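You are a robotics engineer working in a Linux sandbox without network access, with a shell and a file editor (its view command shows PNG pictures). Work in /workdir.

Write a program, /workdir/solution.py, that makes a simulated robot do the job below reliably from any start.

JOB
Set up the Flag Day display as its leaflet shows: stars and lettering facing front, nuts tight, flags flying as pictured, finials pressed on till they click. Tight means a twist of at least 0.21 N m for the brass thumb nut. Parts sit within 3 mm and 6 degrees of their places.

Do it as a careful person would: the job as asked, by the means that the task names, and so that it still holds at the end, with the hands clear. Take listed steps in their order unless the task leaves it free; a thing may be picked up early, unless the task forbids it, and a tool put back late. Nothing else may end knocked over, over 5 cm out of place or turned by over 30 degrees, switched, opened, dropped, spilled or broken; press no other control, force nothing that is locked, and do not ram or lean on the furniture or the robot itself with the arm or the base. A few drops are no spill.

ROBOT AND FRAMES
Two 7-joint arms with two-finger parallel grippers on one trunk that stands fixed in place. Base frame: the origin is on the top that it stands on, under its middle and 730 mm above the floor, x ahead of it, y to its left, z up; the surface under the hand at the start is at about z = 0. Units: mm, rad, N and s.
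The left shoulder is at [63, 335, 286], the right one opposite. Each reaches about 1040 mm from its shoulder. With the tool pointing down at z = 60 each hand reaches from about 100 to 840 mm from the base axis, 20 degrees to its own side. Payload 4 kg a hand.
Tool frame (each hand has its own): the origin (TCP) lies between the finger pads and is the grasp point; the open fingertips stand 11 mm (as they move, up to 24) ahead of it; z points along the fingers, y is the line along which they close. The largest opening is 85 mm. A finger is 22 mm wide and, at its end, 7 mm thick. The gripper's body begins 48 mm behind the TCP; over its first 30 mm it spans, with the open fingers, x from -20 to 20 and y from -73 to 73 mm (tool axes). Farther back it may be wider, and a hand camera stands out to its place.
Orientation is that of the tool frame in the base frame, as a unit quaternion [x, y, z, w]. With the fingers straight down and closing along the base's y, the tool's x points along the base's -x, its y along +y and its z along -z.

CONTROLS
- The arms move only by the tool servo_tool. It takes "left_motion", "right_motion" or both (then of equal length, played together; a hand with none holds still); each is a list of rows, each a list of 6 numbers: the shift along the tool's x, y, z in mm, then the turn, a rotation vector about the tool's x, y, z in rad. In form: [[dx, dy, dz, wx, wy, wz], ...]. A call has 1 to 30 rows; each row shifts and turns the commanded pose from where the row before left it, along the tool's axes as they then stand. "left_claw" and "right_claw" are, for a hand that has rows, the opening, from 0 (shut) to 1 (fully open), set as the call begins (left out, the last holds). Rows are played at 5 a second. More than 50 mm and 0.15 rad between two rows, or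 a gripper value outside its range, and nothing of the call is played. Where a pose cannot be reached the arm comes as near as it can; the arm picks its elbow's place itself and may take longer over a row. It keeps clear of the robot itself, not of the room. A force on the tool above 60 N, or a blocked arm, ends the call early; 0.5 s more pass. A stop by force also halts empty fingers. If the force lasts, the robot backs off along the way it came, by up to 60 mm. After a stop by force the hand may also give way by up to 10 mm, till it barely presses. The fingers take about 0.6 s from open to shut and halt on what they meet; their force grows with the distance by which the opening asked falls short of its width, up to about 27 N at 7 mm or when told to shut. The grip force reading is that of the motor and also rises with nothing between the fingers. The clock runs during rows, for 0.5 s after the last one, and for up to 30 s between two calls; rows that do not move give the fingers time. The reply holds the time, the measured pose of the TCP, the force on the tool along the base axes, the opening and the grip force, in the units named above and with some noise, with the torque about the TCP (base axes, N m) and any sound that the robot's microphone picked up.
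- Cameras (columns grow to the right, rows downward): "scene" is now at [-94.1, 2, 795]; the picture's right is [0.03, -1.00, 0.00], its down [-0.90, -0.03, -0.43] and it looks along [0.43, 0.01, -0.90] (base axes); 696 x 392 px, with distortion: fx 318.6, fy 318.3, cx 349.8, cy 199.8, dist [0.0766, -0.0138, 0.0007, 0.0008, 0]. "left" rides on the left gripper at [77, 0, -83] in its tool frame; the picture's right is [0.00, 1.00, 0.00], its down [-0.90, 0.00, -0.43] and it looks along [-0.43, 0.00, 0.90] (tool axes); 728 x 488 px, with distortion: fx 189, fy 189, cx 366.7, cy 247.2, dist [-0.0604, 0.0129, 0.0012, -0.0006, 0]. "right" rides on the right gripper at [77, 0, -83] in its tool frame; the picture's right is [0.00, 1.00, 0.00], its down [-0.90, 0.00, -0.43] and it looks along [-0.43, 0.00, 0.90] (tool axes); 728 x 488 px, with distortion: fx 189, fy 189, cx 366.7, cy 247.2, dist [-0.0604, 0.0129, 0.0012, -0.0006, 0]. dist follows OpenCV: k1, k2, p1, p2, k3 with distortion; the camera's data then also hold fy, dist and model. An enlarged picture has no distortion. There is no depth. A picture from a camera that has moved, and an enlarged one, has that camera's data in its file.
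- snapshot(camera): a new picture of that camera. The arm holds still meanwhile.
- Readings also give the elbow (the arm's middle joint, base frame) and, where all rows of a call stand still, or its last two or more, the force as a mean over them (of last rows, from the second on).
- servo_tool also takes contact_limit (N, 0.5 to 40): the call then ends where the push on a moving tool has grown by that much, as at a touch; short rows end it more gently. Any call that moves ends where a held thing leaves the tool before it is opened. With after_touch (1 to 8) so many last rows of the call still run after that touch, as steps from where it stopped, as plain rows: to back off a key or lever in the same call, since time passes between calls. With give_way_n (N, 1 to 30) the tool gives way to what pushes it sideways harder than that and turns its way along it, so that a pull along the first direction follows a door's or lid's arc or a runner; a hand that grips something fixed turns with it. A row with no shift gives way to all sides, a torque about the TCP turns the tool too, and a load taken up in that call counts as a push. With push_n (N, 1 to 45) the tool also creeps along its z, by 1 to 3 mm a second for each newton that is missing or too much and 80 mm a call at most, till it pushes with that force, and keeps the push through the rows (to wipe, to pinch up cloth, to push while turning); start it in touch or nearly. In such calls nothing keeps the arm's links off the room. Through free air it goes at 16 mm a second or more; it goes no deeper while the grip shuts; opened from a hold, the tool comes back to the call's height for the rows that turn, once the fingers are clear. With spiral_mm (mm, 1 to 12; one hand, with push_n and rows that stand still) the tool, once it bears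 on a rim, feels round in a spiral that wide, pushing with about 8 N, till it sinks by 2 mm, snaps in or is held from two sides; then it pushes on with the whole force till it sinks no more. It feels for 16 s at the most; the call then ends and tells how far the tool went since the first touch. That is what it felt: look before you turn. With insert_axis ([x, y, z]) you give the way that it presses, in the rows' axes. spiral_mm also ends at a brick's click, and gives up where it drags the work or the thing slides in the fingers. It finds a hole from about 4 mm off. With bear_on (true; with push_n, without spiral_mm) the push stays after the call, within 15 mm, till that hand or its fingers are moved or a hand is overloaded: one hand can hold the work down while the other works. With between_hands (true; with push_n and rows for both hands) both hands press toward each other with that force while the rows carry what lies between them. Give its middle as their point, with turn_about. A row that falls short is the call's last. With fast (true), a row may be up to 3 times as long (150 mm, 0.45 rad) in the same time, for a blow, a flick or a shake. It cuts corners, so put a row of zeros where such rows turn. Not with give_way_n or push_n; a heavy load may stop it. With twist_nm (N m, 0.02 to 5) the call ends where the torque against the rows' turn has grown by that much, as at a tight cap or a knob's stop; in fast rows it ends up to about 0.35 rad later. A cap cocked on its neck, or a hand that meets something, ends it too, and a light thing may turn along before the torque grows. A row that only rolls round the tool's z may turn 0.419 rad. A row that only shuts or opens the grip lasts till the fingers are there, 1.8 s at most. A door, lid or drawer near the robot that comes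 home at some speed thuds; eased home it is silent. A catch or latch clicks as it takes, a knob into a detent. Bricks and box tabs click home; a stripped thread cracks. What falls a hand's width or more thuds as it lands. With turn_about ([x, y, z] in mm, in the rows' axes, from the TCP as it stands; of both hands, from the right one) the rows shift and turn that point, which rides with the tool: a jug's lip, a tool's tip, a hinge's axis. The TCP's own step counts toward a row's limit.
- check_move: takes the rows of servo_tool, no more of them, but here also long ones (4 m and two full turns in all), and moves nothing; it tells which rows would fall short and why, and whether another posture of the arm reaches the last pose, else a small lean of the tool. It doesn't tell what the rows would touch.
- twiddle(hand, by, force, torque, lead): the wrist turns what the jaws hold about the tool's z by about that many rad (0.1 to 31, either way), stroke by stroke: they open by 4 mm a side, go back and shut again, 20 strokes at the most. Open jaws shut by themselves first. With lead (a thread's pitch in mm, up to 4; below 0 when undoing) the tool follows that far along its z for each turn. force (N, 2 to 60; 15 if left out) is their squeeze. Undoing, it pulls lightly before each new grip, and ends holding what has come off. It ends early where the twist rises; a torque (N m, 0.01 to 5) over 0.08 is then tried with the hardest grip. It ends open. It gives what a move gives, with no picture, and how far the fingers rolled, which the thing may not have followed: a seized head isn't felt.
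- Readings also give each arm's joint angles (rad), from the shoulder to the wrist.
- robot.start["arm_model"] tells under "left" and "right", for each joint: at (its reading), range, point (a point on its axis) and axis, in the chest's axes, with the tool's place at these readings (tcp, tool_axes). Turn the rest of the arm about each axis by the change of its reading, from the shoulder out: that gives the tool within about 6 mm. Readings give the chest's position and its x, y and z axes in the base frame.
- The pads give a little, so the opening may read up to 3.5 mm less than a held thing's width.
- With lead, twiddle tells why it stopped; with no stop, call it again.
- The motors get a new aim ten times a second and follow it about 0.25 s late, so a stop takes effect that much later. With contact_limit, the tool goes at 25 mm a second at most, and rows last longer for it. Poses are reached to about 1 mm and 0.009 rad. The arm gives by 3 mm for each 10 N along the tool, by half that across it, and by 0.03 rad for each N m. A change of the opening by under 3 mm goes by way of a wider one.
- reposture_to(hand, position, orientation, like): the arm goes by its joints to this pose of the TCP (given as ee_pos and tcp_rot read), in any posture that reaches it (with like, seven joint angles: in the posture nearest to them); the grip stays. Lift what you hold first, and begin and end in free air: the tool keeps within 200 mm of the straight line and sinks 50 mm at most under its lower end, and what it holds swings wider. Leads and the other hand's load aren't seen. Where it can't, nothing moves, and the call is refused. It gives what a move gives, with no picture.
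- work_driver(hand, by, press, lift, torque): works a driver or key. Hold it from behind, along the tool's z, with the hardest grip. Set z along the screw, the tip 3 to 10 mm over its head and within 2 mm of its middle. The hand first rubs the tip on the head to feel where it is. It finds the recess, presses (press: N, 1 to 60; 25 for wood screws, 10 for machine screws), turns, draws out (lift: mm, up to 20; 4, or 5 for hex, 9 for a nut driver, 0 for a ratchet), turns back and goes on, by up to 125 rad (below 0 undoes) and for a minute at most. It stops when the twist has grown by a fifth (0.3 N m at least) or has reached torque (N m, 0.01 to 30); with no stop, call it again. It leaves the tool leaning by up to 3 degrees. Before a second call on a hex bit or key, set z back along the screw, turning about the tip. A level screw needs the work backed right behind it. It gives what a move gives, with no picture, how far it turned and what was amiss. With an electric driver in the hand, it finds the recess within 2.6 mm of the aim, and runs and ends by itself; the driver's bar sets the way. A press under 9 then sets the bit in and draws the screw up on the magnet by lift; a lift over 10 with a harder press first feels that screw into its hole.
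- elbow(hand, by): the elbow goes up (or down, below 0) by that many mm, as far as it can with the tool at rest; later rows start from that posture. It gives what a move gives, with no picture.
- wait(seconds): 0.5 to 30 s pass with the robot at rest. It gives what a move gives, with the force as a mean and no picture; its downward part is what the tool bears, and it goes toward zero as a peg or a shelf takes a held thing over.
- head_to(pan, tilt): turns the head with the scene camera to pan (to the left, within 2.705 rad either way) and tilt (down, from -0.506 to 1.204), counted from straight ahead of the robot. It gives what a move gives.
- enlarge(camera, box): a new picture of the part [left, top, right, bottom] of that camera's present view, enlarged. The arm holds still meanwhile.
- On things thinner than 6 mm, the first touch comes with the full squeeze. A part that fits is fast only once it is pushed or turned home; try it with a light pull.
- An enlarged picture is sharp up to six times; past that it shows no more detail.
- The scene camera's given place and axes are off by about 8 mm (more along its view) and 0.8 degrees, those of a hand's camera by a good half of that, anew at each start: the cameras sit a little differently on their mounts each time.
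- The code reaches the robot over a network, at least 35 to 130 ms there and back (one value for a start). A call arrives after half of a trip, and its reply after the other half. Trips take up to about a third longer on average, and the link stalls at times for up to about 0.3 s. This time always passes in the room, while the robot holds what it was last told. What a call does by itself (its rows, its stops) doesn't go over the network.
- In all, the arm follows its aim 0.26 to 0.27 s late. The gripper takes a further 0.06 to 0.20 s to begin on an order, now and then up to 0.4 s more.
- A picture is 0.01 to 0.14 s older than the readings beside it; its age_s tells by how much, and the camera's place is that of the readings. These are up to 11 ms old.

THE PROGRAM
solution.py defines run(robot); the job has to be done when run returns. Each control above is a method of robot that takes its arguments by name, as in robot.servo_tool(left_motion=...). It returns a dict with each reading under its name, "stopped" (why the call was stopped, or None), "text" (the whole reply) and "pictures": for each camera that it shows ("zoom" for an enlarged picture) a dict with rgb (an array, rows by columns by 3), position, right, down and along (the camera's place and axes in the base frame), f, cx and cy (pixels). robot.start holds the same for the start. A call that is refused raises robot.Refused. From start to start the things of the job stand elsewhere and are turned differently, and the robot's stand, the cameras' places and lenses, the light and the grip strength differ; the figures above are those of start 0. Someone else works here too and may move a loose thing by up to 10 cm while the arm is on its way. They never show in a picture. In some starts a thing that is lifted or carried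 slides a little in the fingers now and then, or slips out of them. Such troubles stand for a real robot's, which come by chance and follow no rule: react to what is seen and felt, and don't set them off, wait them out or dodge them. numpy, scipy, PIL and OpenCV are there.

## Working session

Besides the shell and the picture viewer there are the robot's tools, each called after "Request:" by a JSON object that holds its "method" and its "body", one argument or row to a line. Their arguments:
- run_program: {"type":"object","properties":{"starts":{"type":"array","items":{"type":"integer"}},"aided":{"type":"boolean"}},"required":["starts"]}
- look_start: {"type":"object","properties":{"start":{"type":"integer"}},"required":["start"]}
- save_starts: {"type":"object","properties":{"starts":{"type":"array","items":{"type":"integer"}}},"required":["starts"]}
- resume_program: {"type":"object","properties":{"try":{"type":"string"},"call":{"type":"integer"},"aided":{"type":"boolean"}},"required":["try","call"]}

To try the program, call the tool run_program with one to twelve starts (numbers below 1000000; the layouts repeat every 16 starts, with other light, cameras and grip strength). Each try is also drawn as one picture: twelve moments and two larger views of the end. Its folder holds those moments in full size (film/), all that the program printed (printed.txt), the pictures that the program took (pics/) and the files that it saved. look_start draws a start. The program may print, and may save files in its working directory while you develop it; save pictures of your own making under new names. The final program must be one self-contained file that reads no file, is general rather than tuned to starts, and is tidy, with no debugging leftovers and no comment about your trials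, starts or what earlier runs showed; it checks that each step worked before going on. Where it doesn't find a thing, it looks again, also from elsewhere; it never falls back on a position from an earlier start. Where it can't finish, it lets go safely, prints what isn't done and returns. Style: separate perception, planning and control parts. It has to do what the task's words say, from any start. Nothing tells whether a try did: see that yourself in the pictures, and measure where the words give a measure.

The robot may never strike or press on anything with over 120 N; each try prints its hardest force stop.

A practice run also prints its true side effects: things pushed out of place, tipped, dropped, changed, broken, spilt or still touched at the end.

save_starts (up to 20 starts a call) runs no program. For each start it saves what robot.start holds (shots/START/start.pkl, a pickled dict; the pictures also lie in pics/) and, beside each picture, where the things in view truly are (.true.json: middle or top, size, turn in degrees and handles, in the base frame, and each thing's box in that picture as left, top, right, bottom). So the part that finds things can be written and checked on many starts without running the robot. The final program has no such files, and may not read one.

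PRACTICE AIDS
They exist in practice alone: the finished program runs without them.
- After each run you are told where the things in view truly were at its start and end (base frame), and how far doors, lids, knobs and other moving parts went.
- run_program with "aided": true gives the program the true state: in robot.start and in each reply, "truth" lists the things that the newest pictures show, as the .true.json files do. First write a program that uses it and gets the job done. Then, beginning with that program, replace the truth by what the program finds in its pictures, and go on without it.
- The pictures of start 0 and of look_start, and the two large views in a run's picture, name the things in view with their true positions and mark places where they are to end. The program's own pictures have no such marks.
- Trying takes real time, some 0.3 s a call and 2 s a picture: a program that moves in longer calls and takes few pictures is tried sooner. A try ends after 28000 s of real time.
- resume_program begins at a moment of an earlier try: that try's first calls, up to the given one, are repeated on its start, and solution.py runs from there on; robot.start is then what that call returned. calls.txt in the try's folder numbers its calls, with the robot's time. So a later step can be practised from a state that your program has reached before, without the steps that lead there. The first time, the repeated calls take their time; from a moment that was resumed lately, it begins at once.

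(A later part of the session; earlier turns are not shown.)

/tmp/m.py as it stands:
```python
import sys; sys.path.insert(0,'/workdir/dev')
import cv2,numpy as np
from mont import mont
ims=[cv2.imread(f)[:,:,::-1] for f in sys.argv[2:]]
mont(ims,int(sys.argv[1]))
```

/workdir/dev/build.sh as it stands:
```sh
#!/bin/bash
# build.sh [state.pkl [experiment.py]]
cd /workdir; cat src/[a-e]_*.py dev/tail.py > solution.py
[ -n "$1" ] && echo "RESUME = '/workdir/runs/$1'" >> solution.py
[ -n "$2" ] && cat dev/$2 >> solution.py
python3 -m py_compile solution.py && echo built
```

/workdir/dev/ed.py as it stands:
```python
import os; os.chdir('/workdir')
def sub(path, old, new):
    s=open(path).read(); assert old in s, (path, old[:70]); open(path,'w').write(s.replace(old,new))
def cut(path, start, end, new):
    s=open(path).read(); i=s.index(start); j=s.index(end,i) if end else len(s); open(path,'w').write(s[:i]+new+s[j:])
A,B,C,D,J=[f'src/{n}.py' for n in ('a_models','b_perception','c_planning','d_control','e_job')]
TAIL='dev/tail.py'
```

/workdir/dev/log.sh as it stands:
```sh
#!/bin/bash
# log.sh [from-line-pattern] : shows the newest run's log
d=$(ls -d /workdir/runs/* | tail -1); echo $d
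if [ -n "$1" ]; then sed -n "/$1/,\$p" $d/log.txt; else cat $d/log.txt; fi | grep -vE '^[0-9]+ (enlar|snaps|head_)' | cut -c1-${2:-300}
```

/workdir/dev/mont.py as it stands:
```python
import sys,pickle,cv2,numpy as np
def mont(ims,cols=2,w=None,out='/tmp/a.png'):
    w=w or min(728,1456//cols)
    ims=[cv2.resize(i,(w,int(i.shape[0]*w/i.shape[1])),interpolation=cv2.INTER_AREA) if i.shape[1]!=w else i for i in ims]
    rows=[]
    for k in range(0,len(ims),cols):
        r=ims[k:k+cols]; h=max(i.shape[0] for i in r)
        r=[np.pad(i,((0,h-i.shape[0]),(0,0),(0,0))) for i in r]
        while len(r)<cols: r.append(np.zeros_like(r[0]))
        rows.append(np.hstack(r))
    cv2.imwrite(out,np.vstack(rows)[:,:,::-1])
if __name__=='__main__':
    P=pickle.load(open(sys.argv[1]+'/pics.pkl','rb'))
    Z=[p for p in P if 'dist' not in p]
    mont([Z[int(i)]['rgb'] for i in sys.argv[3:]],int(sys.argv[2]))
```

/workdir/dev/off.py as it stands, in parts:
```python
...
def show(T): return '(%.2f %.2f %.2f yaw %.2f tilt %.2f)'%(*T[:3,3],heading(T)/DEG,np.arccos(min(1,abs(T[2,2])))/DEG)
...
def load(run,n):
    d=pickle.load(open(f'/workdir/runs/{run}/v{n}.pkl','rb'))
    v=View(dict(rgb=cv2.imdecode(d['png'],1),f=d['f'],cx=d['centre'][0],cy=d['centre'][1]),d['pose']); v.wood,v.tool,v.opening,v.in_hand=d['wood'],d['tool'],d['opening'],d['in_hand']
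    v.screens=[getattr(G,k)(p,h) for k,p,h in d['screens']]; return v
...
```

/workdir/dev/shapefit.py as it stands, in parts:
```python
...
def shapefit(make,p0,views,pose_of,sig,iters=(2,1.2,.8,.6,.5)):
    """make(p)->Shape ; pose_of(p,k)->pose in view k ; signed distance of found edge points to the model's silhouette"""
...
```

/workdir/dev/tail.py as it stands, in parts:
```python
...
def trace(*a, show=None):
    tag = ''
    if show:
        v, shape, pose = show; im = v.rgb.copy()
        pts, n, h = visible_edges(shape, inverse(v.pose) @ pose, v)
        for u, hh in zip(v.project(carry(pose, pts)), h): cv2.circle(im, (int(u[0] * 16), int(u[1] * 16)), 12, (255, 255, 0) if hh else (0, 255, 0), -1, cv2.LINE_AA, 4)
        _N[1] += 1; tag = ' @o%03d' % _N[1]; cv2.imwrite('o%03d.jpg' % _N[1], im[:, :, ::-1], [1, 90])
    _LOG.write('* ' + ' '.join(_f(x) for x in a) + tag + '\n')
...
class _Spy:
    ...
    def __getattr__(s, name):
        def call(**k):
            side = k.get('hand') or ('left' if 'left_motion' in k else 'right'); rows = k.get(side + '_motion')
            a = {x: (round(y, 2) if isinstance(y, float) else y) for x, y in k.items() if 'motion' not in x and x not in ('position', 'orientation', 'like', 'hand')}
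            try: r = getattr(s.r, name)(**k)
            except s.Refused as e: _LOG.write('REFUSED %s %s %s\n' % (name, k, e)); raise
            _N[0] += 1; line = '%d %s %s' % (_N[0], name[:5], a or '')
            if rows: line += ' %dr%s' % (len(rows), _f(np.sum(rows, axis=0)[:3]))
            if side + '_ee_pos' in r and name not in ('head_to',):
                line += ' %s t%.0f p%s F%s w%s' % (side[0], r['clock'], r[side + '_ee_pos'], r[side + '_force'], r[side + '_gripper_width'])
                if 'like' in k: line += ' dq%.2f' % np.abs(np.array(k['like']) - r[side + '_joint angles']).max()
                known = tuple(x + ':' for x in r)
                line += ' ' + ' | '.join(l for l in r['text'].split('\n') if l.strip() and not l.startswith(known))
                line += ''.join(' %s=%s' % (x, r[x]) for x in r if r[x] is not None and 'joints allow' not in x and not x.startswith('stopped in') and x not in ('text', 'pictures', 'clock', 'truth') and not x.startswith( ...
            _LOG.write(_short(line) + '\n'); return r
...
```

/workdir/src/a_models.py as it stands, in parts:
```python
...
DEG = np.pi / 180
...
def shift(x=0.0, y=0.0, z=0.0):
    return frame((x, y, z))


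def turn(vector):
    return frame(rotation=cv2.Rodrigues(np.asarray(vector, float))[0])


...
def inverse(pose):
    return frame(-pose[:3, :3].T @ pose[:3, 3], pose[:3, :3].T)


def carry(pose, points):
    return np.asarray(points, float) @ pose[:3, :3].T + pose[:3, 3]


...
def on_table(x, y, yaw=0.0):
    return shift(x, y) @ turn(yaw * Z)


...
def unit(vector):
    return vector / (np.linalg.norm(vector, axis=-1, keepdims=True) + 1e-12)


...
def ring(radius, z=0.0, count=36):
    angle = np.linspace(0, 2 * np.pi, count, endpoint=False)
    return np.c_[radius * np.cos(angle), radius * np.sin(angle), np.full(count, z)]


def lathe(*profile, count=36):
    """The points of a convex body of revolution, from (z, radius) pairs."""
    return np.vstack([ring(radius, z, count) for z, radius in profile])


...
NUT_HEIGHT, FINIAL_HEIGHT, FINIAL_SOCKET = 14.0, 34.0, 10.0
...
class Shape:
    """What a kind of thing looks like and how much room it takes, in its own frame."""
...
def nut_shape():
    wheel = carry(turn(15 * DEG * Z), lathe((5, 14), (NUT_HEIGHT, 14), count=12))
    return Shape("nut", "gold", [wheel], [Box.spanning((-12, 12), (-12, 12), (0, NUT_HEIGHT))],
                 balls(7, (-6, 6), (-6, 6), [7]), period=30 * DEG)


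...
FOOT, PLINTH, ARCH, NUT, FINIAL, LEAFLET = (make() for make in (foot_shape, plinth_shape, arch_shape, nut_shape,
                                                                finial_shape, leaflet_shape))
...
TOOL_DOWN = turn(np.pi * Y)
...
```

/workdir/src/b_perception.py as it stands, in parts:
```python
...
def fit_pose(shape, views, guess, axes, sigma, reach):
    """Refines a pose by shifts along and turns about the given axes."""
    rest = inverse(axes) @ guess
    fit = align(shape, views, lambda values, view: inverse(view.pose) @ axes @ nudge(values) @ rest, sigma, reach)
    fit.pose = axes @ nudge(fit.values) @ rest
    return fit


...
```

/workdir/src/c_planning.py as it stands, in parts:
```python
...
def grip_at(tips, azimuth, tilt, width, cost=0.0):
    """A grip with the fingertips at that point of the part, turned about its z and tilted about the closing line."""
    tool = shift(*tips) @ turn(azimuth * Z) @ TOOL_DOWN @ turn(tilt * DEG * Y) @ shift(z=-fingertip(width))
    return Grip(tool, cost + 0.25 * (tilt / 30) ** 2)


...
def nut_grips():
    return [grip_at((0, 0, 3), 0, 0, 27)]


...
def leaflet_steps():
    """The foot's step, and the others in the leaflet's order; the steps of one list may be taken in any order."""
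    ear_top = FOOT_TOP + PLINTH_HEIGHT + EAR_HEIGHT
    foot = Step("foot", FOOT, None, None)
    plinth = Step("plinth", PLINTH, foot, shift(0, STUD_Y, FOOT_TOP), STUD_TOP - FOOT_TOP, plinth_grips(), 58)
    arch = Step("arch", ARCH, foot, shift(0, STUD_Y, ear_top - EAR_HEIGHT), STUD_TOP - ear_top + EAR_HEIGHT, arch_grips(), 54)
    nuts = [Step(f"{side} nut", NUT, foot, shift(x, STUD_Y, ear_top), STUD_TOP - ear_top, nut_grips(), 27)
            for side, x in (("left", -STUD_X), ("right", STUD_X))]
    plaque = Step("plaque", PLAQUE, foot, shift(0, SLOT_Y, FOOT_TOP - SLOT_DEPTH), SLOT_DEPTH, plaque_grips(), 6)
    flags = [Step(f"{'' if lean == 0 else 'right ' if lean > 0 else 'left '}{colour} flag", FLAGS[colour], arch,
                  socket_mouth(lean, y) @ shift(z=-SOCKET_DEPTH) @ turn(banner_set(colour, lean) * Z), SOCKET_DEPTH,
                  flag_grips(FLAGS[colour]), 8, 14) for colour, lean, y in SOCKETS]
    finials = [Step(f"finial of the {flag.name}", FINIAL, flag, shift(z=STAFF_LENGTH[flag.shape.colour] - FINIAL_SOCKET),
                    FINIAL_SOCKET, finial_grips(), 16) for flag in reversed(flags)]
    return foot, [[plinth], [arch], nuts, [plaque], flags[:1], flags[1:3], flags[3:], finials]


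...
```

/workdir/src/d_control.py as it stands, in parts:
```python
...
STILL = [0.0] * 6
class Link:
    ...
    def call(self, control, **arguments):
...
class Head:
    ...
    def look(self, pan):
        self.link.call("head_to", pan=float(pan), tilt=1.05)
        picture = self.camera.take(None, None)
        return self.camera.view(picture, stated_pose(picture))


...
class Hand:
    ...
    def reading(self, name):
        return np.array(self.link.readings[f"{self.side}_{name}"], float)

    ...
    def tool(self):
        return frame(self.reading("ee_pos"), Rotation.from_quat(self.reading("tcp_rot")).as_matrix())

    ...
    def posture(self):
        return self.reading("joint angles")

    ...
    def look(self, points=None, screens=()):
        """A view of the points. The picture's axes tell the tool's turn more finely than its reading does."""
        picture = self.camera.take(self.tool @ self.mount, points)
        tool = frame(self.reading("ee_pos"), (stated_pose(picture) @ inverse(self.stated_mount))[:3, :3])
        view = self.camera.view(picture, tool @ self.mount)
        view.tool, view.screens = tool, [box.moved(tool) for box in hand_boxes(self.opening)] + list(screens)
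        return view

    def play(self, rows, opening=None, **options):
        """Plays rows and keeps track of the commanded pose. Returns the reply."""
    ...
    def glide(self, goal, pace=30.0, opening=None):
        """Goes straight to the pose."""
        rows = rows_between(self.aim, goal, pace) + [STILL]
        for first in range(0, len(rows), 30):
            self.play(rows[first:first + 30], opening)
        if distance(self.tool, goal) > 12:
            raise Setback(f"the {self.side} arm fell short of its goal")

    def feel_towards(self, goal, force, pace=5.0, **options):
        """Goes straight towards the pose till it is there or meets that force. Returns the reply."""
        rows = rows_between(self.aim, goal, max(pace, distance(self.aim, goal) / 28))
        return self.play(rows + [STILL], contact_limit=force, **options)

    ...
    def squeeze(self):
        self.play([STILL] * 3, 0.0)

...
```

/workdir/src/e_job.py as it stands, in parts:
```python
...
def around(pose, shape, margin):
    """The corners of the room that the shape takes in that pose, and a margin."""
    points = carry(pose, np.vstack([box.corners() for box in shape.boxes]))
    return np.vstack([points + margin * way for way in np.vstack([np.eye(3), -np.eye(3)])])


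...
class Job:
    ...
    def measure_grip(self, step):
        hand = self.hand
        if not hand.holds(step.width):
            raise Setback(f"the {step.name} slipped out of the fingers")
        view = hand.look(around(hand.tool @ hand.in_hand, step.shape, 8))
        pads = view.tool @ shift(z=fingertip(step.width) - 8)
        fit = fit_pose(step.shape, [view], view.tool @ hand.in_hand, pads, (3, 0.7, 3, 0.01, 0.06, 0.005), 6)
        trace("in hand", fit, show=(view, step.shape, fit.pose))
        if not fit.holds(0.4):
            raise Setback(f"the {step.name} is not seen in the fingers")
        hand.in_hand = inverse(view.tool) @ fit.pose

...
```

```bash
cd /workdir && python3 /tmp/m.py 2 runs/015_start0/o0{07,08,09,10}.jpg
```

```text
(no output)
```

View /tmp/a.png

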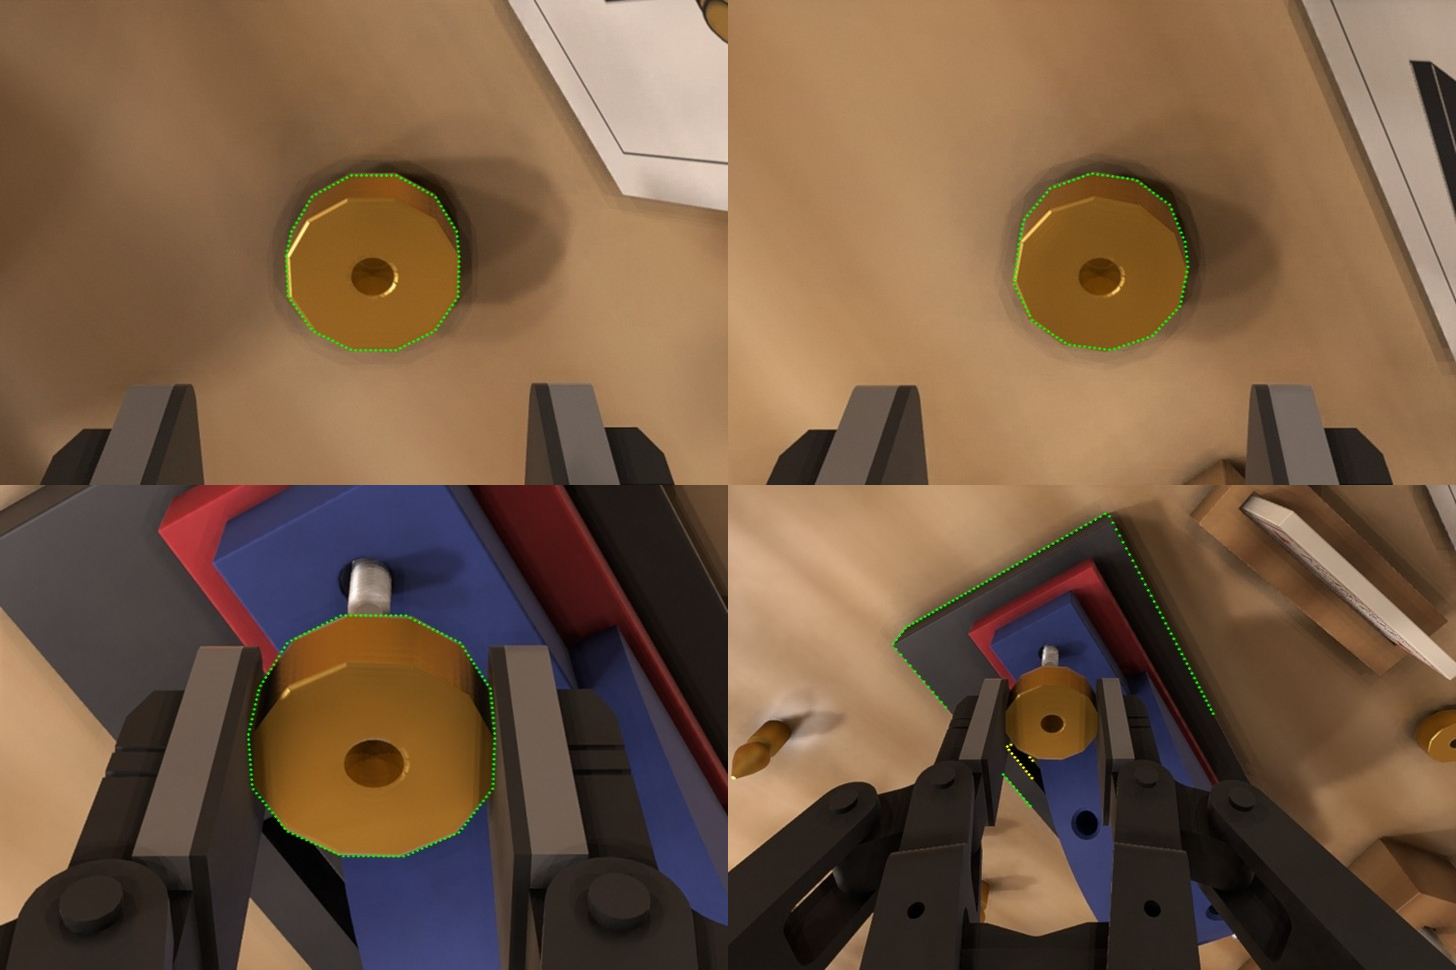

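```bash
cd /workdir/dev && cat shapefit.py | head -40; ls ../runs/015_start0/v*.pkl | tr '\n' ' '
```

```text
from off import *
from scipy.optimize import least_squares
def shapefit(make,p0,views,pose_of,sig,iters=(2,1.2,.8,.6,.5)):
    """make(p)->Shape ; pose_of(p,k)->pose in view k ; signed distance of found edge points to the model's silhouette"""
    p=np.array(p0,float); sig=np.array(sig,float)
    for reach in iters:
        E=[]
        for k,v in enumerate(views):
            sh=make(p); T=pose_of(p,k); pts,n,h=visible_edges(sh,inverse(v.pose)@T,v); pts,n=pts[~h],n[~h]; W=carry(T,pts); u=v.project(W); s=v.f/np.median(v.depth(W))
            o,g=find_edges(v,sh.colour,u,n,h[~h],int(max(3,reach*s)),max(3,.9*s)); E.append(((u+o[:,None]*n)[g],s))
        def res(x):
            q=p0+x*sig; sh=make(q); out=[]
            for k,v in enumerate(views):
                d=np.full(len(E[k][0]),1e9)
                for pc in sh.pieces:
                    u=v.project(carry(pose_of(q,k),pc)); H=u[cv2.convexHull(u.astype(np.float32),returnPoints=False).ravel()]
                    t=unit(np.roll(H,-1,0)-H); n=np.c_[t[:,1],-t[:,0]]; n*=np.sign(((H-H.mean(0))*n).sum())
                    d=np.minimum(d,((E[k][0][:,None]-H)*n).sum(2).max(1))
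                out.append(d/E[k][1]/.08)
            return np.concatenate(out+[x])
        r=least_squares(res,(p-p0)/sig,loss='cauchy',diff_step=None,x_scale=1.,jac='3-point'); p=p0+r.x*sig
    print(np.round(p,2),'median |res| mm',np.median(np.abs(r.fun))*.08); return p
../runs/015_start0/v10.pkl ../runs/015_start0/v12.pkl ../runs/015_start0/v14.pkl ../runs/015_start0/v16.pkl ../runs/015_start0/v18.pkl ../runs/015_start0/v20.pkl ../runs/015_start0/v22.pkl ../runs/015_start0/v24.pkl ../runs/015_start0/v27.pkl ../runs/015_start0/v34.pkl ../runs/015_start0/v35.pkl ../runs/015_start0/v43.pkl ../runs/015_start0/v50.pkl ../runs/015_start0/v51.pkl ../runs/015_start0/v59.pkl ../runs/015_start0/v61.pkl ../runs/015_start0/v63.pkl ../runs/015_start0/v7.pkl ../runs/015_start0/v70.pkl ../runs/015_start0/v71.pkl ../runs/015_start0/v8.pkl 
```

```bash
cd /workdir/dev && cat > t21.py <<'E'
from shapefit import *
vs=[load('015_start0',n) for n in (59,63,70)]
def make(p): return Shape('n','gold',[carry(turn(15*DEG*Z),np.vstack([ring(p[0],p[1],12),ring(p[0],p[2]-p[3],12),ring(p[0]-p[3],p[2],12)]))],[])
def pose(p,k):
    if k<2: return on_table(*p[4+3*k:6+3*k],p[6+3*k]*DEG)
    return vs[2].tool@shift(p[10],p[11],p[13])@TOOL_DOWN@turn(p[12]*DEG*Z)
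p0=[14,5,14,.3,487.3,-169.9,-124.6,490.4,74,-127.1,0,0,0,26.4]
p=shapefit(make,p0,vs,pose,[1,3,.01,.01,2,2,8,2,2,8,2,2,8,.01])
p=shapefit(make,p0,vs,pose,[1,3,3,.01,2,2,8,2,2,8,2,2,8,.01])
p=shapefit(make,p0,vs,pose,[1,3,.01,.01,2,2,8,2,2,8,2,2,8,3])
E
python3 t21.py
```

```text
[  14.01    3.32   14.      0.3   487.15 -170.05 -124.23  490.14   73.64 -130.74   -0.02    0.52   -3.12   25.7 ] median |res| mm 0.023865922963227874
[  13.84    5.4    15.96    0.3   487.77 -169.26 -124.23  490.66   74.51 -130.73    0.98    0.58   -3.11   26.4 ] median |res| mm 0.02392230154854325
[  14.01    3.31   14.      0.3   487.15 -170.06 -124.26  490.14   73.64 -130.73   -0.03    0.52   -3.14   25.7 ] median |res| mm 0.023613660332134027
```

```bash
cd /workdir/dev && python3 - <<'E'
from ed import *
sub(A,"lathe((5, 14), (NUT_HEIGHT, 14), count=12)","lathe((3.3, 14), (NUT_HEIGHT - 0.3, 14), (NUT_HEIGHT, 13.7), count=12)")
sub(J,"(3, 0.7, 3, 0.01, 0.06, 0.005), 6)","(3, 0.7, 3, 0.01, 0.06, 0.2 if step.shape is NUT else 0.005), 6)")
sub(C,"grip_at((0, 0, 3), 0, 0, 27)","grip_at((0, 0, 3), 0, 0, 28)")
sub(C,"nut_grips(), 27)","nut_grips(), 28)")
E
cat > x1.py <<'E'
def experiment(job, step, goal):
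    h = job.hand; job.measure_grip(step)
    tool_at = lambda z: goal @ shift(z=z) @ inverse(h.in_hand)
    where = lambda s: trace(s, inverse(goal) @ h.tool @ h.in_hand, h.reading('torque'))
    h.glide(tool_at(step.entry + 3), 10.0)
    h.feel_towards(tool_at(-3), 5.0, 2.0); where('touch')
    h.play([STILL] * 3, push_n=8.0, spiral_mm=3.0); where('spiral')
    h.look(around(goal, NUT, 20)); trace('n', show=(h.look(around(goal, NUT, 20)), NUT, h.tool @ h.in_hand))
    for k in range(3):
        job.link.call("twiddle", hand=h.side, by=31, force=15, torque=0.3, lead=1.0); where('tw')
        trace('n', show=(h.look(around(goal, NUT, 20)), NUT, goal))
E
./build.sh 015_start0/state_71.pkl x1.py
```

```text
built
```

Request:
{"method": "resume_program", "body": {
  "try": "015_start0",
  "call": 71
}}

```text
start 0: the program ran to its end; ended at 351 s after 12 calls; force stops 0; side effects: none; picture: runs/016_start0/film.png
truly, at the start (base frame, mm): cast iron foot middle [348.0, -69.0, 27.0], turned -102.0 degrees; red plinth middle [265.0, 150.0, 6.0], turned -8.0 degrees; starred arch middle [235.0, 265.0, 32.0], turned 169.0 degrees; red-staffed tin flag middle [223.0, -399.0, 84.0], turned -66.0 degrees; blue-staffed tin flag middle [326.0, -353.0, 91.0], turned -66.0 degrees; white-staffed tin flag middle [428.0, -307.0, 99.0], turned -66.0 degrees; blue-staffed tin flag middle [377.0, -330.0, 91.0], turned -66.0 degrees; red-staffed tin flag middle [274.0, -376.0, 84.0], turned -66.0 degrees; flag day plaque middle [482.0, -39.0, 26.0], turned -79.0 degrees; gilt finial middle [220.0, 73.0, 17.0], turned -150.0 degrees; gilt finial middle [184.0, -49.0, 17.0], turned 157.0 degrees; gilt finial middle [206.0, 6.0, 17.0], turned 161.0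 degrees; gilt finial middle [202.0, -91.0, 17.0], turned 179.0 degrees; gilt finial middle [230.0, -45.0, 17.0], turned -150.0 degrees; brass thumb nut middle [490.0, 74.0, 7.0], turned -176.0 degrees; brass thumb nut middle [487.0, -169.0, 7.0], turned -169.0 degrees
truly, at the end (base frame, mm): cast iron foot middle [348.0, -69.0, 27.0], turned -103.0 degrees; red plinth middle [359.0, -72.0, 24.0], turned 78.0 degrees; starred arch middle [359.0, -72.0, 62.0], turned -103.0 degrees; red-staffed tin flag middle [223.0, -399.0, 84.0], turned -66.0 degrees; blue-staffed tin flag middle [326.0, -353.0, 91.0], turned -66.0 degrees; white-staffed tin flag middle [428.0, -307.0, 99.0], turned -66.0 degrees; blue-staffed tin flag middle [377.0, -330.0, 91.0], turned -66.0 degrees; red-staffed tin flag middle [274.0, -376.0, 84.0], turned -66.0 degrees; flag day plaque middle [482.0, -39.0, 26.0], turned -79.0 degrees; gilt finial middle [220.0, 73.0, 17.0], turned -150.0 degrees; gilt finial middle [184.0, -49.0, 17.0], turned 157.0 degrees; gilt finial middle [206.0, 6.0, 17.0], turned 161.0 degrees; gilt finial middle [202.0, -91.0, 17.0], turned 179.0 degrees; gilt finial middle [230.0, -45.0, 17.0], turned -150.0 degrees; brass thumb nut middle [381.0, 24.0, 51.0], turned 155.0 degrees; brass thumb nut middle [487.0, -169.0, 7.0], turned -169.0 degrees
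```

```bash
cd /workdir && dev/log.sh "" 900
```

```text
/workdir/runs/016_start0
* in hand fit[sup 0.83 n 129 v [-1.54 -0.14  2.  ] mr [ 7.5 22.4 70.1] sd [0.15 0.04 0.2 ]] @o001
73 servo  3r[-0.37 -0.74 17.78] r t146 p[380.9 22.7 82.1] F[0.2 -0.5 0.1] w27.5 
74 servo {lim: 5.0} 10r[0.22 -0.04 16.3] r t148 p[380.4 24.4 73.9] F[0.9 -0.3 0.3] w27.5  row 7 (right) TOUCH
* touch <-0.48 0.37 4.18 | -0.06 0.21 -0.20> [-0.03, -0.01, 0.01]
75 servo {'push_n': 8.0 'spiral_mm': 3.0} 3r0 r t165 p[382.1 26.4 71.2] F[-2.4 -1.5 0.2] w25.6  the right tool went since the first touch=[1.6 2.0 -2.7]
* spiral <-2.44 0.29 1.48 | -0.05 -1.28 0.98> [-0.14, 0.08, 0.0]
* n @o002
78 twidd {'by': 31 'force': 15 'torque': 0.3 'lead': 1.0} r t230 p[380.3 24.6 68.6] F[-0.4 -0.5 0.5] w39.0  fingers rolled=16.232 strokes=6
* tw <0.34 -1.06 -1.11 | -0.87 2.00 149.66> [-0.01, -0.02, -0.04]
* n @o003
80 twidd {'by': 31 'force': 15 'torque': 0.3 'lead': 1.0} r t290 p[381.5 24.6 68.4] F[-0.9 -0.8 0.5] w39.0  fingers rolled=12.566 strokes=5
* tw <-0.63 -0.57 -1.30 | 0.06 2.12 149.82> [-0.03, -0.03, -0.02]
* n @o004
82 twidd {'by': 31 'force': 15 'torque': 0.3 'lead': 1.0} r t351 p[380.9 25.6 68.1] F[-0.1 0.4 -0.1] w39.0  stopped=the twist at the wrist rose to the torque asked for fingers rolled=8.988 strokes=6
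* tw <-0.61 -0.96 -1.61 | 0.50 1.07 -143.41> [-0.01, 0.01, 0.0]
* n @o005
END real 494 s
```

```bash
cd /workdir/dev && cat > x1.py <<'E'
def experiment(job, step, goal):
    h = job.hand; job.measure_grip(step)
    tool_at = lambda z: goal @ shift(z=z) @ inverse(h.in_hand)
    where = lambda s: trace(s, inverse(goal) @ h.tool @ h.in_hand, h.reading('torque'), h.posture[6], 'real', _time.time() - _T0)
    where('start')
    back = -(h.posture[6] + 2.7)
    h.play([[0, 0, 0, 0, 0, back / 14]] * 14); where('back')
    goal = goal @ turn(-back * Z)
    h.glide(tool_at(step.entry + 3), 10.0)
    h.feel_towards(tool_at(-3), 5.0, 2.0); where('touch')
    axis = h.aim @ h.in_hand
    about = [float(v) for v in h.in_hand[:3, 3]]
    for k in range(8):
        a0 = h.posture[6]
        n = 13
        r = h.play([[0, 0, 0.4 / 6.28, 0, 0, 0.403]] * n + [STILL] * 2, twist_nm=0.2); where('fwd')
        trace('n', show=(h.look(around(goal, NUT, 20)), NUT, h.tool @ h.in_hand))
        if r['stopped']: break
        h.play([STILL] * 2 + [[0, 0, 0, 0, 0, -0.403]] * n, 36.0); where('bk')
        h.squeeze(); where('sq')
    for k in range(6):
        h.play([[0, 0, 0, 0, 0, 0.03]] + [STILL] * 3, twist_nm=0.3); where('fine')
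        if abs(h.reading('torque')[2]) > 0.4: break
E
./build.sh 015_start0/state_71.pkl x1.py
```

```text
built
```

Request:
{"method": "resume_program", "body": {
  "try": "015_start0",
  "call": 71
}}

```text
start 0: the program ran to its end; ended at 256 s after 42 calls; force stops 0; side effects: fan nut1 is still touched; picture: runs/017_start0/film.png
truly, at the start (base frame, mm): cast iron foot middle [348.0, -69.0, 27.0], turned -102.0 degrees; red plinth middle [265.0, 150.0, 6.0], turned -8.0 degrees; starred arch middle [235.0, 265.0, 32.0], turned 169.0 degrees; red-staffed tin flag middle [223.0, -399.0, 84.0], turned -66.0 degrees; blue-staffed tin flag middle [326.0, -353.0, 91.0], turned -66.0 degrees; white-staffed tin flag middle [428.0, -307.0, 99.0], turned -66.0 degrees; blue-staffed tin flag middle [377.0, -330.0, 91.0], turned -66.0 degrees; red-staffed tin flag middle [274.0, -376.0, 84.0], turned -66.0 degrees; flag day plaque middle [482.0, -39.0, 26.0], turned -79.0 degrees; gilt finial middle [220.0, 73.0, 17.0], turned -150.0 degrees; gilt finial middle [184.0, -49.0, 17.0], turned 157.0 degrees; gilt finial middle [206.0, 6.0, 17.0], turned 161.0 degrees; gilt finial middle [202.0, -91.0, 17.0], turned 179.0 degrees; gilt finial middle [230.0, -45.0, 17.0], turned -150.0 degrees; brass thumb nut middle [490.0, 74.0, 7.0], turned -176.0 degrees; brass thumb nut middle [487.0, -169.0, 7.0], turned -169.0 degrees
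truly, at the end (base frame, mm): cast iron foot middle [348.0, -69.0, 27.0], turned -102.0 degrees; red plinth middle [359.0, -71.0, 24.0], turned 78.0 degrees; starred arch middle [359.0, -72.0, 62.0], turned -103.0 degrees; red-staffed tin flag middle [223.0, -399.0, 84.0], turned -66.0 degrees; blue-staffed tin flag middle [326.0, -353.0, 91.0], turned -66.0 degrees; white-staffed tin flag middle [428.0, -307.0, 99.0], turned -66.0 degrees; blue-staffed tin flag middle [377.0, -330.0, 91.0], turned -66.0 degrees; red-staffed tin flag middle [274.0, -376.0, 84.0], turned -66.0 degrees; flag day plaque middle [482.0, -39.0, 26.0], turned -79.0 degrees; gilt finial middle [220.0, 73.0, 17.0], turned -150.0 degrees; gilt finial middle [184.0, -49.0, 17.0], turned 157.0 degrees; gilt finial middle [206.0, 6.0, 17.0], turned 161.0 degrees; gilt finial middle [202.0, -91.0, 17.0], turned 179.0 degrees; gilt finial middle [230.0, -45.0, 17.0], turned -150.0 degrees; brass thumb nut middle [381.0, 24.0, 51.0], turned 98.0 degrees; brass thumb nut middle [487.0, -169.0, 7.0], turned -169.0 degrees
```

```bash
cd /workdir && dev/log.sh "" 400
```

```text
/workdir/runs/017_start0
* in hand fit[sup 0.92 n 130 v [-1.58 -0.13  2.05] mr [ 7.  20.8 67.5] sd [0.15 0.04 0.19]] @o001
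* start <-0.34 2.00 28.53 | -0.07 0.64 -3.84> [0.01, 0.0, 0.02] -0.01 real 2.91
73 servo  14r0 r t148 p[380.0 23.7 100.4] F[0.2 -0.4 -0.6] w27.7 
* back <0.46 -0.65 30.63 | -0.07 0.55 150.08> [-0.02, 0.0, -0.03] 2.17 real 8.34
74 servo  3r[0.4 -0.64 17.72] r t149 p[380.5 22.4 83.3] F[-0.2 -0.4 -0.3] w27.6 
75 servo {lim: 5.0} 10r[0.19 -0.04 16.3] r t151 p[381.6 23.2 78.6] F[-0.2 -0.3 -0.2] w27.6  row 6 (right) TOUCH
* touch <0.89 -0.69 8.82 | -0.07 -0.15 -0.18> [0.01, -0.01, -0.01] 2.19 real 13.57
76 servo {'twist_nm': 0.2} 15r[0.0 0.0 0.83] r t156 p[380.7 25.3 77.0] F[-0.6 1.9 0.2] w27.6 
* fwd <0.60 1.08 7.22 | -0.84 0.03 60.09> [0.02, 0.03, -0.01] -1.58 real 24.57
* n @o002
78 servo {claw: 0.42} 15r0 r t162 p[380.8 23.8 77.5] F[-0.3 0.3 -0.2] w36.4 
* bk <0.22 0.24 7.73 | 0.09 0.17 0.16> [-0.01, -0.01, -0.01] 1.92 real 32.06
79 servo {claw: 0.0} 3r0 r t163 p[380.4 24.2 77.6] F[-1.4 2.1 1.2] w27.6 
* sq <-0.01 0.71 7.83 | -0.02 0.19 0.04> [-0.04, -0.03, 0.0] 1.92 real 34.06
80 servo {'twist_nm': 0.2} 15r[0.0 0.0 0.83] r t168 p[380.4 23.3 75.8] F[0.2 -1.3 -0.1] w26.3 
* fwd <-0.52 -0.70 6.02 | -0.69 0.21 59.60> [0.05, 0.03, -0.03] -1.68 real 46.30
* n @o003
82 servo {claw: 0.42} 15r0 r t174 p[379.2 23.8 75.6] F[-0.9 -0.1 0.5] w36.5 
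* bk <-1.28 0.72 5.82 | -0.13 0.20 0.04> [-0.01, -0.01, 0.0] 1.90 real 53.86
83 servo {claw: 0.0} 3r0 r t176 p[379.3 23.7 75.8] F[-3.1 0.3 0.1] w27.8 
* sq <-1.23 0.59 6.02 | -0.13 0.20 0.04> [-0.05, 0.0, -0.04] 1.90 real 56.99
84 servo {'twist_nm': 0.2} 15r[0.0 0.0 0.83] r t182 p[380.3 23.4 75.0] F[-1.3 -2.3 1.3] w27.8 
* fwd <-0.62 -0.59 5.22 | -0.62 0.30 59.60> [-0.01, 0.08, -0.01] -1.73 real 67.55
* n @o004
86 servo {claw: 0.42} 15r0 r t187 p[380.7 23.8 75.4] F[0.0 -0.1 -0.1] w36.5 
* bk <0.19 0.37 5.63 | 0.30 0.02 0.16> [0.0, 0.04, -0.01] 1.99 real 74.74
87 servo {claw: 0.0} 3r0 r t188 p[380.3 24.0 75.2] F[-1.4 1.7 -0.2] w27.9 
* sq <-0.10 0.75 5.43 | 0.42 0.00 0.16> [0.03, 0.01, -0.02] 1.99 real 76.41
88 servo {'twist_nm': 0.2} 15r[0.0 0.0 0.83] r t193 p[380.3 22.1 74.4] F[-2.3 -2.1 2.3] w26.1 
* fwd <-1.11 -1.64 4.62 | -0.43 -0.01 59.77> [0.07, 0.21, 0.03] -1.63 real 88.16
* n @o005
90 servo {claw: 0.42} 15r0 r t199 p[381.6 23.0 73.5] F[0.7 -0.8 0.3] w36.1 
* bk <0.74 -0.71 3.73 | 0.30 0.02 0.04> [-0.05, 0.05, 0.0] 1.93 real 96.14
91 servo {claw: 0.0} 3r0 r t200 p[380.7 24.5 73.7] F[-0.5 2.4 0.2] w27.4 
* sq <0.46 1.07 3.93 | 0.42 0.00 0.16> [0.09, 0.03, 0.04] 1.93 real 98.11
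92 servo {'twist_nm': 0.2} 15r[0.0 0.0 0.83] r t205 p[380.3 24.3 72.6] F[-0.7 0.2 2.8] w27.4 
* fwd <-0.29 0.25 2.82 | -0.62 0.30 59.76> [0.01, 0.04, -0.03] -1.60 real 108.62
* n @o006
94 servo {claw: 0.42} 15r0 r t210 p[380.4 23.0 72.9] F[-0.1 -0.1 -0.2] w36.4 
* bk <-0.25 -0.44 3.12 | -0.09 -0.27 0.40> [0.04, 0.01, 0.02] 1.95 real 116.72
95 servo {claw: 0.0} 3r0 r t212 p[379.6 23.9 72.5] F[-0.6 2.9 0.1] w28.2 
* sq <-0.71 0.75 2.73 | 0.04 -0.17 0.27> [0.07, 0.01, 0.03] 1.95 real 118.95
96 servo {'twist_nm': 0.2} 15r[0.0 0.0 0.83] r t217 p[380.6 24.9 70.6] F[-0.1 3.6 -0.1] w25.5 
* fwd <0.35 0.92 0.82 | -0.64 -0.28 59.44> [0.17, 0.04, 0.02] -1.61 real 134.88
* n @o007
98 servo {claw: 0.42} 15r0 r t222 p[381.1 23.8 71.3] F[0.0 0.8 -0.6] w35.8 
* bk <0.62 0.27 1.53 | 0.40 -0.11 0.27> [-0.02, 0.0, -0.01] 1.90 real 141.60
99 servo {claw: 0.0} 3r0 r t223 p[381.0 24.7 71.3] F[1.1 2.5 0.6] w27.4 
* sq <0.84 0.98 1.53 | 0.06 -0.06 0.04> [0.03, -0.02, 0.04] 1.90 real 144.09
100 servo {'twist_nm': 0.2} 15r[0.0 0.0 0.83] r t228 p[380.3 24.2 69.3] F[-0.7 -0.3 0.1] w25.8 
* fwd <-0.24 0.35 -0.48 | -0.57 -0.18 59.93> [-0.04, -0.04, 0.01] -1.69 real 158.59
* n @o008
102 servo {claw: 0.42} 15r0 r t234 p[380.3 24.1 69.0] F[-0.2 0.9 -0.3] w35.9 
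* bk <-0.06 0.80 -0.77 | 0.30 0.02 -0.20> [-0.01, 0.0, 0.02] 1.88 real 167.57
103 servo {claw: 0.0} 3r0 r t235 p[379.9 24.2 69.2] F[0.8 -1.1 -0.5] w27.6 
* sq <-0.36 0.98 -0.57 | 0.17 -0.07 -0.21> [-0.06, 0.02, 0.05] 1.87 real 170.86
104 servo {'twist_nm': 0.2} 15r[0.0 0.0 0.83] r t240 p[380.0 22.2 68.2] F[-1.3 -2.4 0.7] w26.0 
* fwd <-1.31 -1.53 -1.58 | -0.60 0.14 59.44> [0.07, 0.11, -0.01] -1.60 real 184.19
* n @o009
106 servo {claw: 0.42} 15r0 r t246 p[380.6 23.9 68.8] F[0.4 -0.1 -0.3] w35.9 
* bk <0.23 0.43 -0.97 | 0.15 -0.19 0.04> [-0.02, 0.01, -0.02] 2.00 real 191.65
107 servo {claw: 0.0} 3r0 r t247 p[380.5 24.3 68.5] F[0.2 1.7 -0.2] w27.5 
* sq <0.29 0.84 -1.27 | 0.16 -0.19 -0.07> [0.02, -0.01, -0.02] 2.00 real 194.80
108 servo {'twist_nm': 0.3} 4r0 r t249 p[380.5 24.3 68.4] F[0.6 3.5 0.1] w27.5 
* fine <0.30 0.84 -1.37 | 0.17 -0.18 -1.49> [-0.04, -0.02, 0.05] 1.98 real 197.91
109 servo {'twist_nm': 0.3} 4r0 r t250 p[380.5 24.3 68.4] F[2.2 2.7 -0.4] w27.5 
* fine <0.36 0.79 -1.37 | 0.05 -0.28 -3.24> [-0.03, -0.05, 0.02] 1.95 real 201.56
110 servo {'twist_nm': 0.3} 4r0 r t252 p[380.5 24.3 68.4] F[1.8 3.1 -0.3] w27.5 
* fine <0.29 0.86 -1.37 | 0.21 -0.06 -5.10> [-0.02, -0.05, 0.03] 1.93 real 204.89
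111 servo {'twist_nm': 0.3} 4r0 r t253 p[380.5 24.3 68.4] F[0.9 2.8 -0.6] w27.5 
* fine <0.31 0.87 -1.37 | 0.22 -0.05 -6.86> [-0.05, -0.01, 0.0] 1.90 real 208.71
112 servo {'twist_nm': 0.3} 4r0 r t254 p[380.5 24.3 68.4] F[1.0 2.0 0.1] w27.5 
* fine <0.37 0.86 -1.37 | 0.22 -0.16 -8.23> [0.03, 0.0, 0.03] 1.88 real 212.39
113 servo {'twist_nm': 0.3} 4r0 r t256 p[380.5 24.2 68.4] F[1.0 3.3 0.1] w27.5 
* fine <0.37 0.82 -1.37 | 0.34 -0.16 -9.98> [0.01, -0.02, 0.03] 1.85 real 216.17
END real 216 s
```

```bash
cd /workdir && python3 /tmp/m.py 4 runs/017_start0/o00{2,3,4,5,6,7,8,9}.jpg runs/016_start0/o00{2,3,4,5}.jpg
```

```text
(no output)
```

View /tmp/a.png

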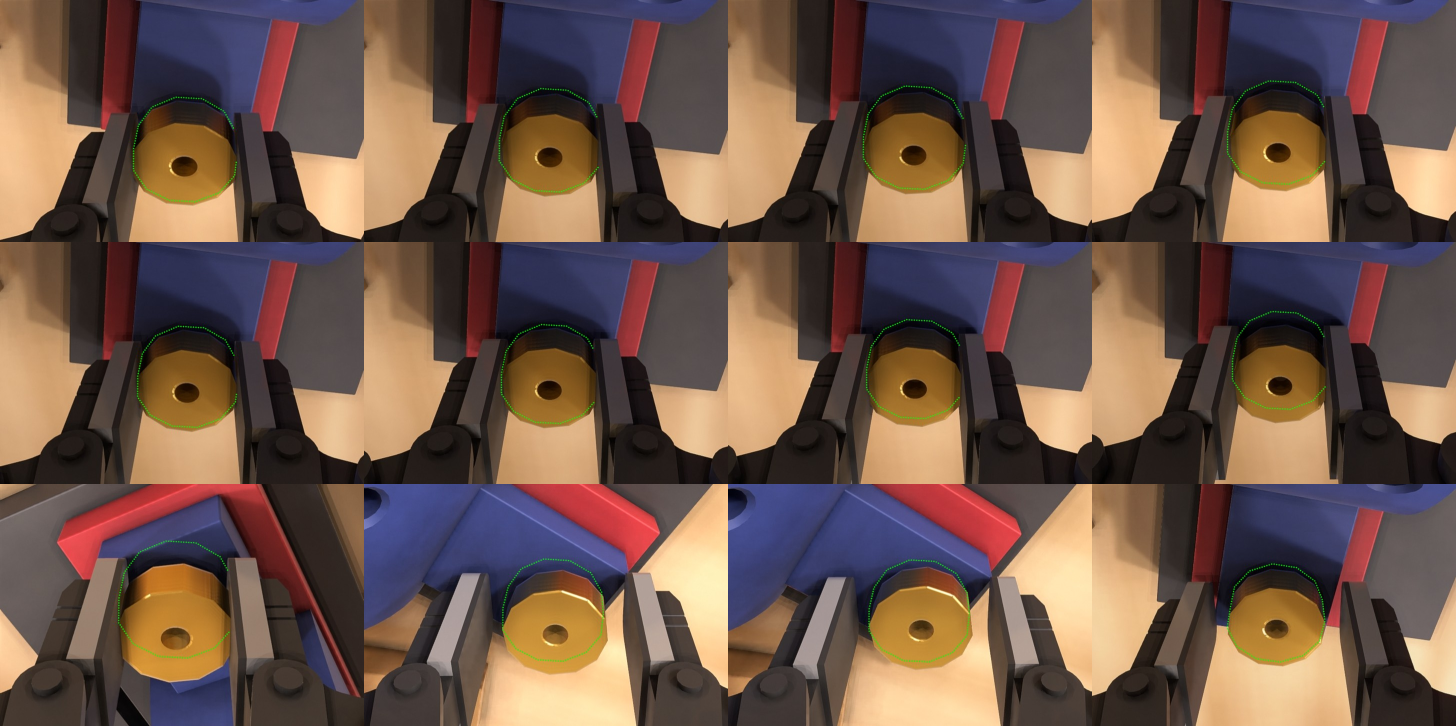

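```bash
cd /workdir/dev && cat > t22.py <<'E'
from off import *
import os
S,name,extra=pickle.load(open('../runs/015_start0/state_71.pkl','rb')); goal=extra['goal']
for run in ('016_start0','017_start0'):
  for n in sorted(int(f[1:-4]) for f in os.listdir('../runs/'+run) if f[0]=='v')[1:]:
    v=load(run,n); best=None
    for z in range(0,11,2):
      for yaw in (0,15):
        g=goal@shift(z=z)@turn(yaw*DEG*Z)
        f=fit_pose(NUT,[v],g,g,(2,2,3,0,0,.2),2)
        if best is None or f.count>best.count: best=f
    P=inverse(goal)@best.pose; ray=unit(carry(inverse(goal),v.eye)-P[:3,3]); s=-(P[:2,3]@ray[:2])/(ray[:2]@ray[:2])
    print(run,n,show(P),'%.2f'%best.support,'z on axis %.2f'%(P[2,3]+s*ray[2]), 'tool z %.1f'%v.tool[2,3])
E
python3 t22.py
```

```text
016_start0 76 (0.35 0.51 6.59 yaw -17.07 tilt 0.00) 0.89 z on axis 7.04 tool z 71.2
016_start0 77 (0.34 0.50 6.60 yaw 12.78 tilt 0.00) 0.90 z on axis 7.04 tool z 71.2
016_start0 79 (-1.74 -0.17 3.62 yaw -15.91 tilt 0.00) 0.55 z on axis 5.59 tool z 68.6
016_start0 81 (-0.98 -0.39 2.26 yaw -18.19 tilt 0.00) 0.53 z on axis 3.22 tool z 68.4
016_start0 83 (-0.30 -0.51 1.29 yaw 2.59 tilt 0.00) 0.52 z on axis 2.07 tool z 68.1
017_start0 77 (-1.08 -0.84 8.55 yaw 8.24 tilt 0.00) 0.60 z on axis 10.42 tool z 77.0
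017_start0 81 (-1.10 -1.31 5.02 yaw 2.73 tilt 0.00) 0.58 z on axis 7.27 tool z 75.8
017_start0 85 (-1.14 -1.25 4.52 yaw 11.13 tilt 0.00) 0.63 z on axis 6.78 tool z 75.0
017_start0 89 (-0.62 -0.89 4.18 yaw 0.33 tilt 0.00) 0.56 z on axis 5.54 tool z 74.4
017_start0 93 (0.12 -0.48 4.24 yaw 26.27 tilt 0.00) 0.55 z on axis 4.47 tool z 72.6
017_start0 97 (-1.28 -1.53 1.57 yaw 7.09 tilt 0.00) 0.55 z on axis 4.16 tool z 70.6
017_start0 101 (-0.96 -1.30 1.31 yaw 0.24 tilt 0.00) 0.56 z on axis 3.35 tool z 69.3
017_start0 105 (-1.40 -1.87 -0.45 yaw 16.66 tilt 0.00) 0.49 z on axis 2.46 tool z 68.2
```

```bash
cd /workdir && tail -2 runs/017_start0/calls.txt; cp runs/015_start0/state_71.pkl runs/017_start0/state_113.pkl; cd dev; python3 - <<'E'
from ed import *
sub(TAIL,"F%s w%s' % (side[0], r['clock'], r[side + '_ee_pos'], r[side + '_force'], r[side + '_gripper_width'])","F%s w%s g%.0f' % (side[0], r['clock'], r[side + '_ee_pos'], r[side + '_force'], r[side + '_gripper_width'], r[side + '_grasp_force'])")
E
cat > x1.py <<'E'
def experiment(job, step, goal):
    h = job.hand; h.aim = h.tool
    where = lambda s: trace(s, h.tool, h.reading('torque'), h.posture[6], 'real', _time.time() - _T0)
    for k in range(3):
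        r = h.play([[0, 0, 0, 0, 0, 0.403]] * (12 if k == 0 else 13) + [STILL] * 2, twist_nm=0.15); where('fwd')
        if r['stopped']: break
        h.play([STILL] * 2 + [[0, 0, 0, 0, 0, -0.403]] * 13, 36.0); where('bk')
        h.squeeze(); where('sq')
    h.play([STILL] * 4); where('still')
    for k in range(14):
        h.play([[0, 0, 0, 0, 0, 0.05]] + [STILL] * 4); where('fine')
        if abs(h.reading('torque')[2]) > 0.6: break
E
./build.sh 017_start0/state_113.pkl x1.py
```

```text
112 254.3 s servo_tool
113 255.7 s servo_tool
built
```

Request:
{"method": "resume_program", "body": {
  "try": "017_start0",
  "call": 113
}}

```text
start 0: the program ran to its end; ended at 282 s after 16 calls; force stops 0; side effects: fan arch is still touched; fan nut1 is still touched; picture: runs/018_start0/film.png
truly, at the start (base frame, mm): cast iron foot middle [348.0, -69.0, 27.0], turned -102.0 degrees; red plinth middle [265.0, 150.0, 6.0], turned -8.0 degrees; starred arch middle [235.0, 265.0, 32.0], turned 169.0 degrees; red-staffed tin flag middle [223.0, -399.0, 84.0], turned -66.0 degrees; blue-staffed tin flag middle [326.0, -353.0, 91.0], turned -66.0 degrees; white-staffed tin flag middle [428.0, -307.0, 99.0], turned -66.0 degrees; blue-staffed tin flag middle [377.0, -330.0, 91.0], turned -66.0 degrees; red-staffed tin flag middle [274.0, -376.0, 84.0], turned -66.0 degrees; flag day plaque middle [482.0, -39.0, 26.0], turned -79.0 degrees; gilt finial middle [220.0, 73.0, 17.0], turned -150.0 degrees; gilt finial middle [184.0, -49.0, 17.0], turned 157.0 degrees; gilt finial middle [206.0, 6.0, 17.0], turned 161.0 degrees; gilt finial middle [202.0, -91.0, 17.0], turned 179.0 degrees; gilt finial middle [230.0, -45.0, 17.0], turned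 -150.0 degrees; brass thumb nut middle [490.0, 74.0, 7.0], turned -176.0 degrees; brass thumb nut middle [487.0, -169.0, 7.0], turned -169.0 degrees
truly, at the end (base frame, mm): cast iron foot middle [348.0, -69.0, 27.0], turned -103.0 degrees; red plinth middle [359.0, -71.0, 24.0], turned 78.0 degrees; starred arch middle [359.0, -72.0, 62.0], turned -103.0 degrees; red-staffed tin flag middle [223.0, -399.0, 84.0], turned -66.0 degrees; blue-staffed tin flag middle [326.0, -353.0, 91.0], turned -66.0 degrees; white-staffed tin flag middle [428.0, -307.0, 99.0], turned -66.0 degrees; blue-staffed tin flag middle [377.0, -330.0, 91.0], turned -66.0 degrees; red-staffed tin flag middle [274.0, -376.0, 84.0], turned -66.0 degrees; flag day plaque middle [482.0, -39.0, 26.0], turned -79.0 degrees; gilt finial middle [220.0, 73.0, 17.0], turned -150.0 degrees; gilt finial middle [184.0, -49.0, 17.0], turned 157.0 degrees; gilt finial middle [206.0, 6.0, 17.0], turned 161.0 degrees; gilt finial middle [202.0, -91.0, 17.0], turned 179.0 degrees; gilt finial middle [230.0, -45.0, 17.0], turned -150.0 degrees; brass thumb nut middle [381.0, 24.0, 51.0], turned -14.0 degrees; brass thumb nut middle [487.0, -169.0, 7.0], turned -169.0 degrees
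```

```bash
cd /workdir && dev/log.sh "" 400 | grep -v "servo  5r"
```

```text
/workdir/runs/018_start0
114 servo {'twist_nm': 0.15} 14r0 r t258 p[379.7 24.5 67.9] F[0.0 0.1 1.1] w27.1 g27  row 3 (right hand): the torque grew by the amount asked; the commanded pose is now the measured one
* fwd <379.70 24.50 67.90 | 179.53 0.03 159.72> [0.06, 0.01, 0.04] 1.43 real 208.17
115 servo  4r0 r t259 p[379.7 24.5 67.9] F[-0.5 1.1 0.6] w27.1 g27 
* still <379.70 24.50 67.90 | 179.53 0.03 159.85> [-0.06, 0.1, 0.07] 1.43 real 210.98
* fine <379.60 24.60 67.90 | 179.64 0.04 157.40> [-0.07, 0.03, 0.08] 1.39 real 214.36
* fine <379.60 24.70 67.80 | 179.64 0.04 154.35> [-0.1, 0.04, 0.0] 1.35 real 218.75
* fine <379.70 24.60 67.80 | 179.56 -0.11 151.51> [-0.17, 0.03, 0.21] 1.31 real 223.85
* fine <379.70 24.70 67.80 | 179.64 0.02 148.57> [0.01, -0.09, 0.12] 1.27 real 228.78
* fine <379.70 24.70 67.80 | 179.56 -0.14 145.70> [0.08, -0.11, 0.12] 1.23 real 233.43
* fine <379.80 24.70 67.80 | 179.64 -0.00 142.80> [-0.01, 0.0, 0.23] 1.19 real 239.98
* fine <379.80 24.70 67.80 | 179.64 -0.01 140.38> [-0.03, -0.01, 0.25] 1.15 real 245.17
* fine <379.80 24.80 67.80 | 179.49 0.05 137.55> [-0.03, -0.02, 0.14] 1.11 real 250.66
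* fine <379.90 24.70 67.80 | 179.49 0.04 134.72> [0.07, -0.04, 0.12] 1.07 real 256.11
* fine <380.00 24.70 67.80 | 179.59 0.07 131.59> [-0.02, -0.05, 0.18] 1.03 real 261.34
* fine <380.10 24.70 67.80 | 179.54 -0.09 128.82> [-0.04, 0.04, 0.25] 0.99 real 266.59
* fine <380.20 24.50 67.60 | 179.69 -0.16 125.90> [-0.04, 0.01, 0.09] 0.95 real 271.99
* fine <380.20 24.40 67.70 | 179.60 -0.22 122.87> [-0.01, 0.08, -0.03] 0.91 real 276.01
* fine <380.30 24.50 67.50 | 179.65 -0.07 119.74> [0.05, -0.1, 0.0] 0.87 real 279.30
END real 279 s
```

```bash
cd /workdir/dev; cat > x1.py <<'E'
def experiment(job, step, goal):
    h = job.hand; h.aim = h.tool
    where = lambda s: trace(s, h.tool, h.reading('torque'), h.posture[6], 'real', _time.time() - _T0)
    h.play([STILL] * 2 + [[0, 0, -3, 0, 0, 0], STILL], 36.0); h.squeeze(); where('sq')
    for k in range(3):
        r = h.play([[0, 0, 0, 0, 0, 0.2]] * 25 + [STILL] * 2, twist_nm=0.15); where('fwd')
        if r['stopped']: h.aim = h.tool; break
        h.play([STILL] * 2 + [[0, 0, 0, 0, 0, -0.403]] * 13, 36.0); where('bk')
        h.squeeze(); where('sq')
    h.play([STILL] * 4); where('still')
    for k in range(14):
        h.play([[0, 0, 0, 0, 0, 0.08]] + [STILL] * 4); where('fine')
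        if abs(h.reading('torque')[2]) > 0.6: break
E
./build.sh 017_start0/state_113.pkl x1.py
```

```text
built
```

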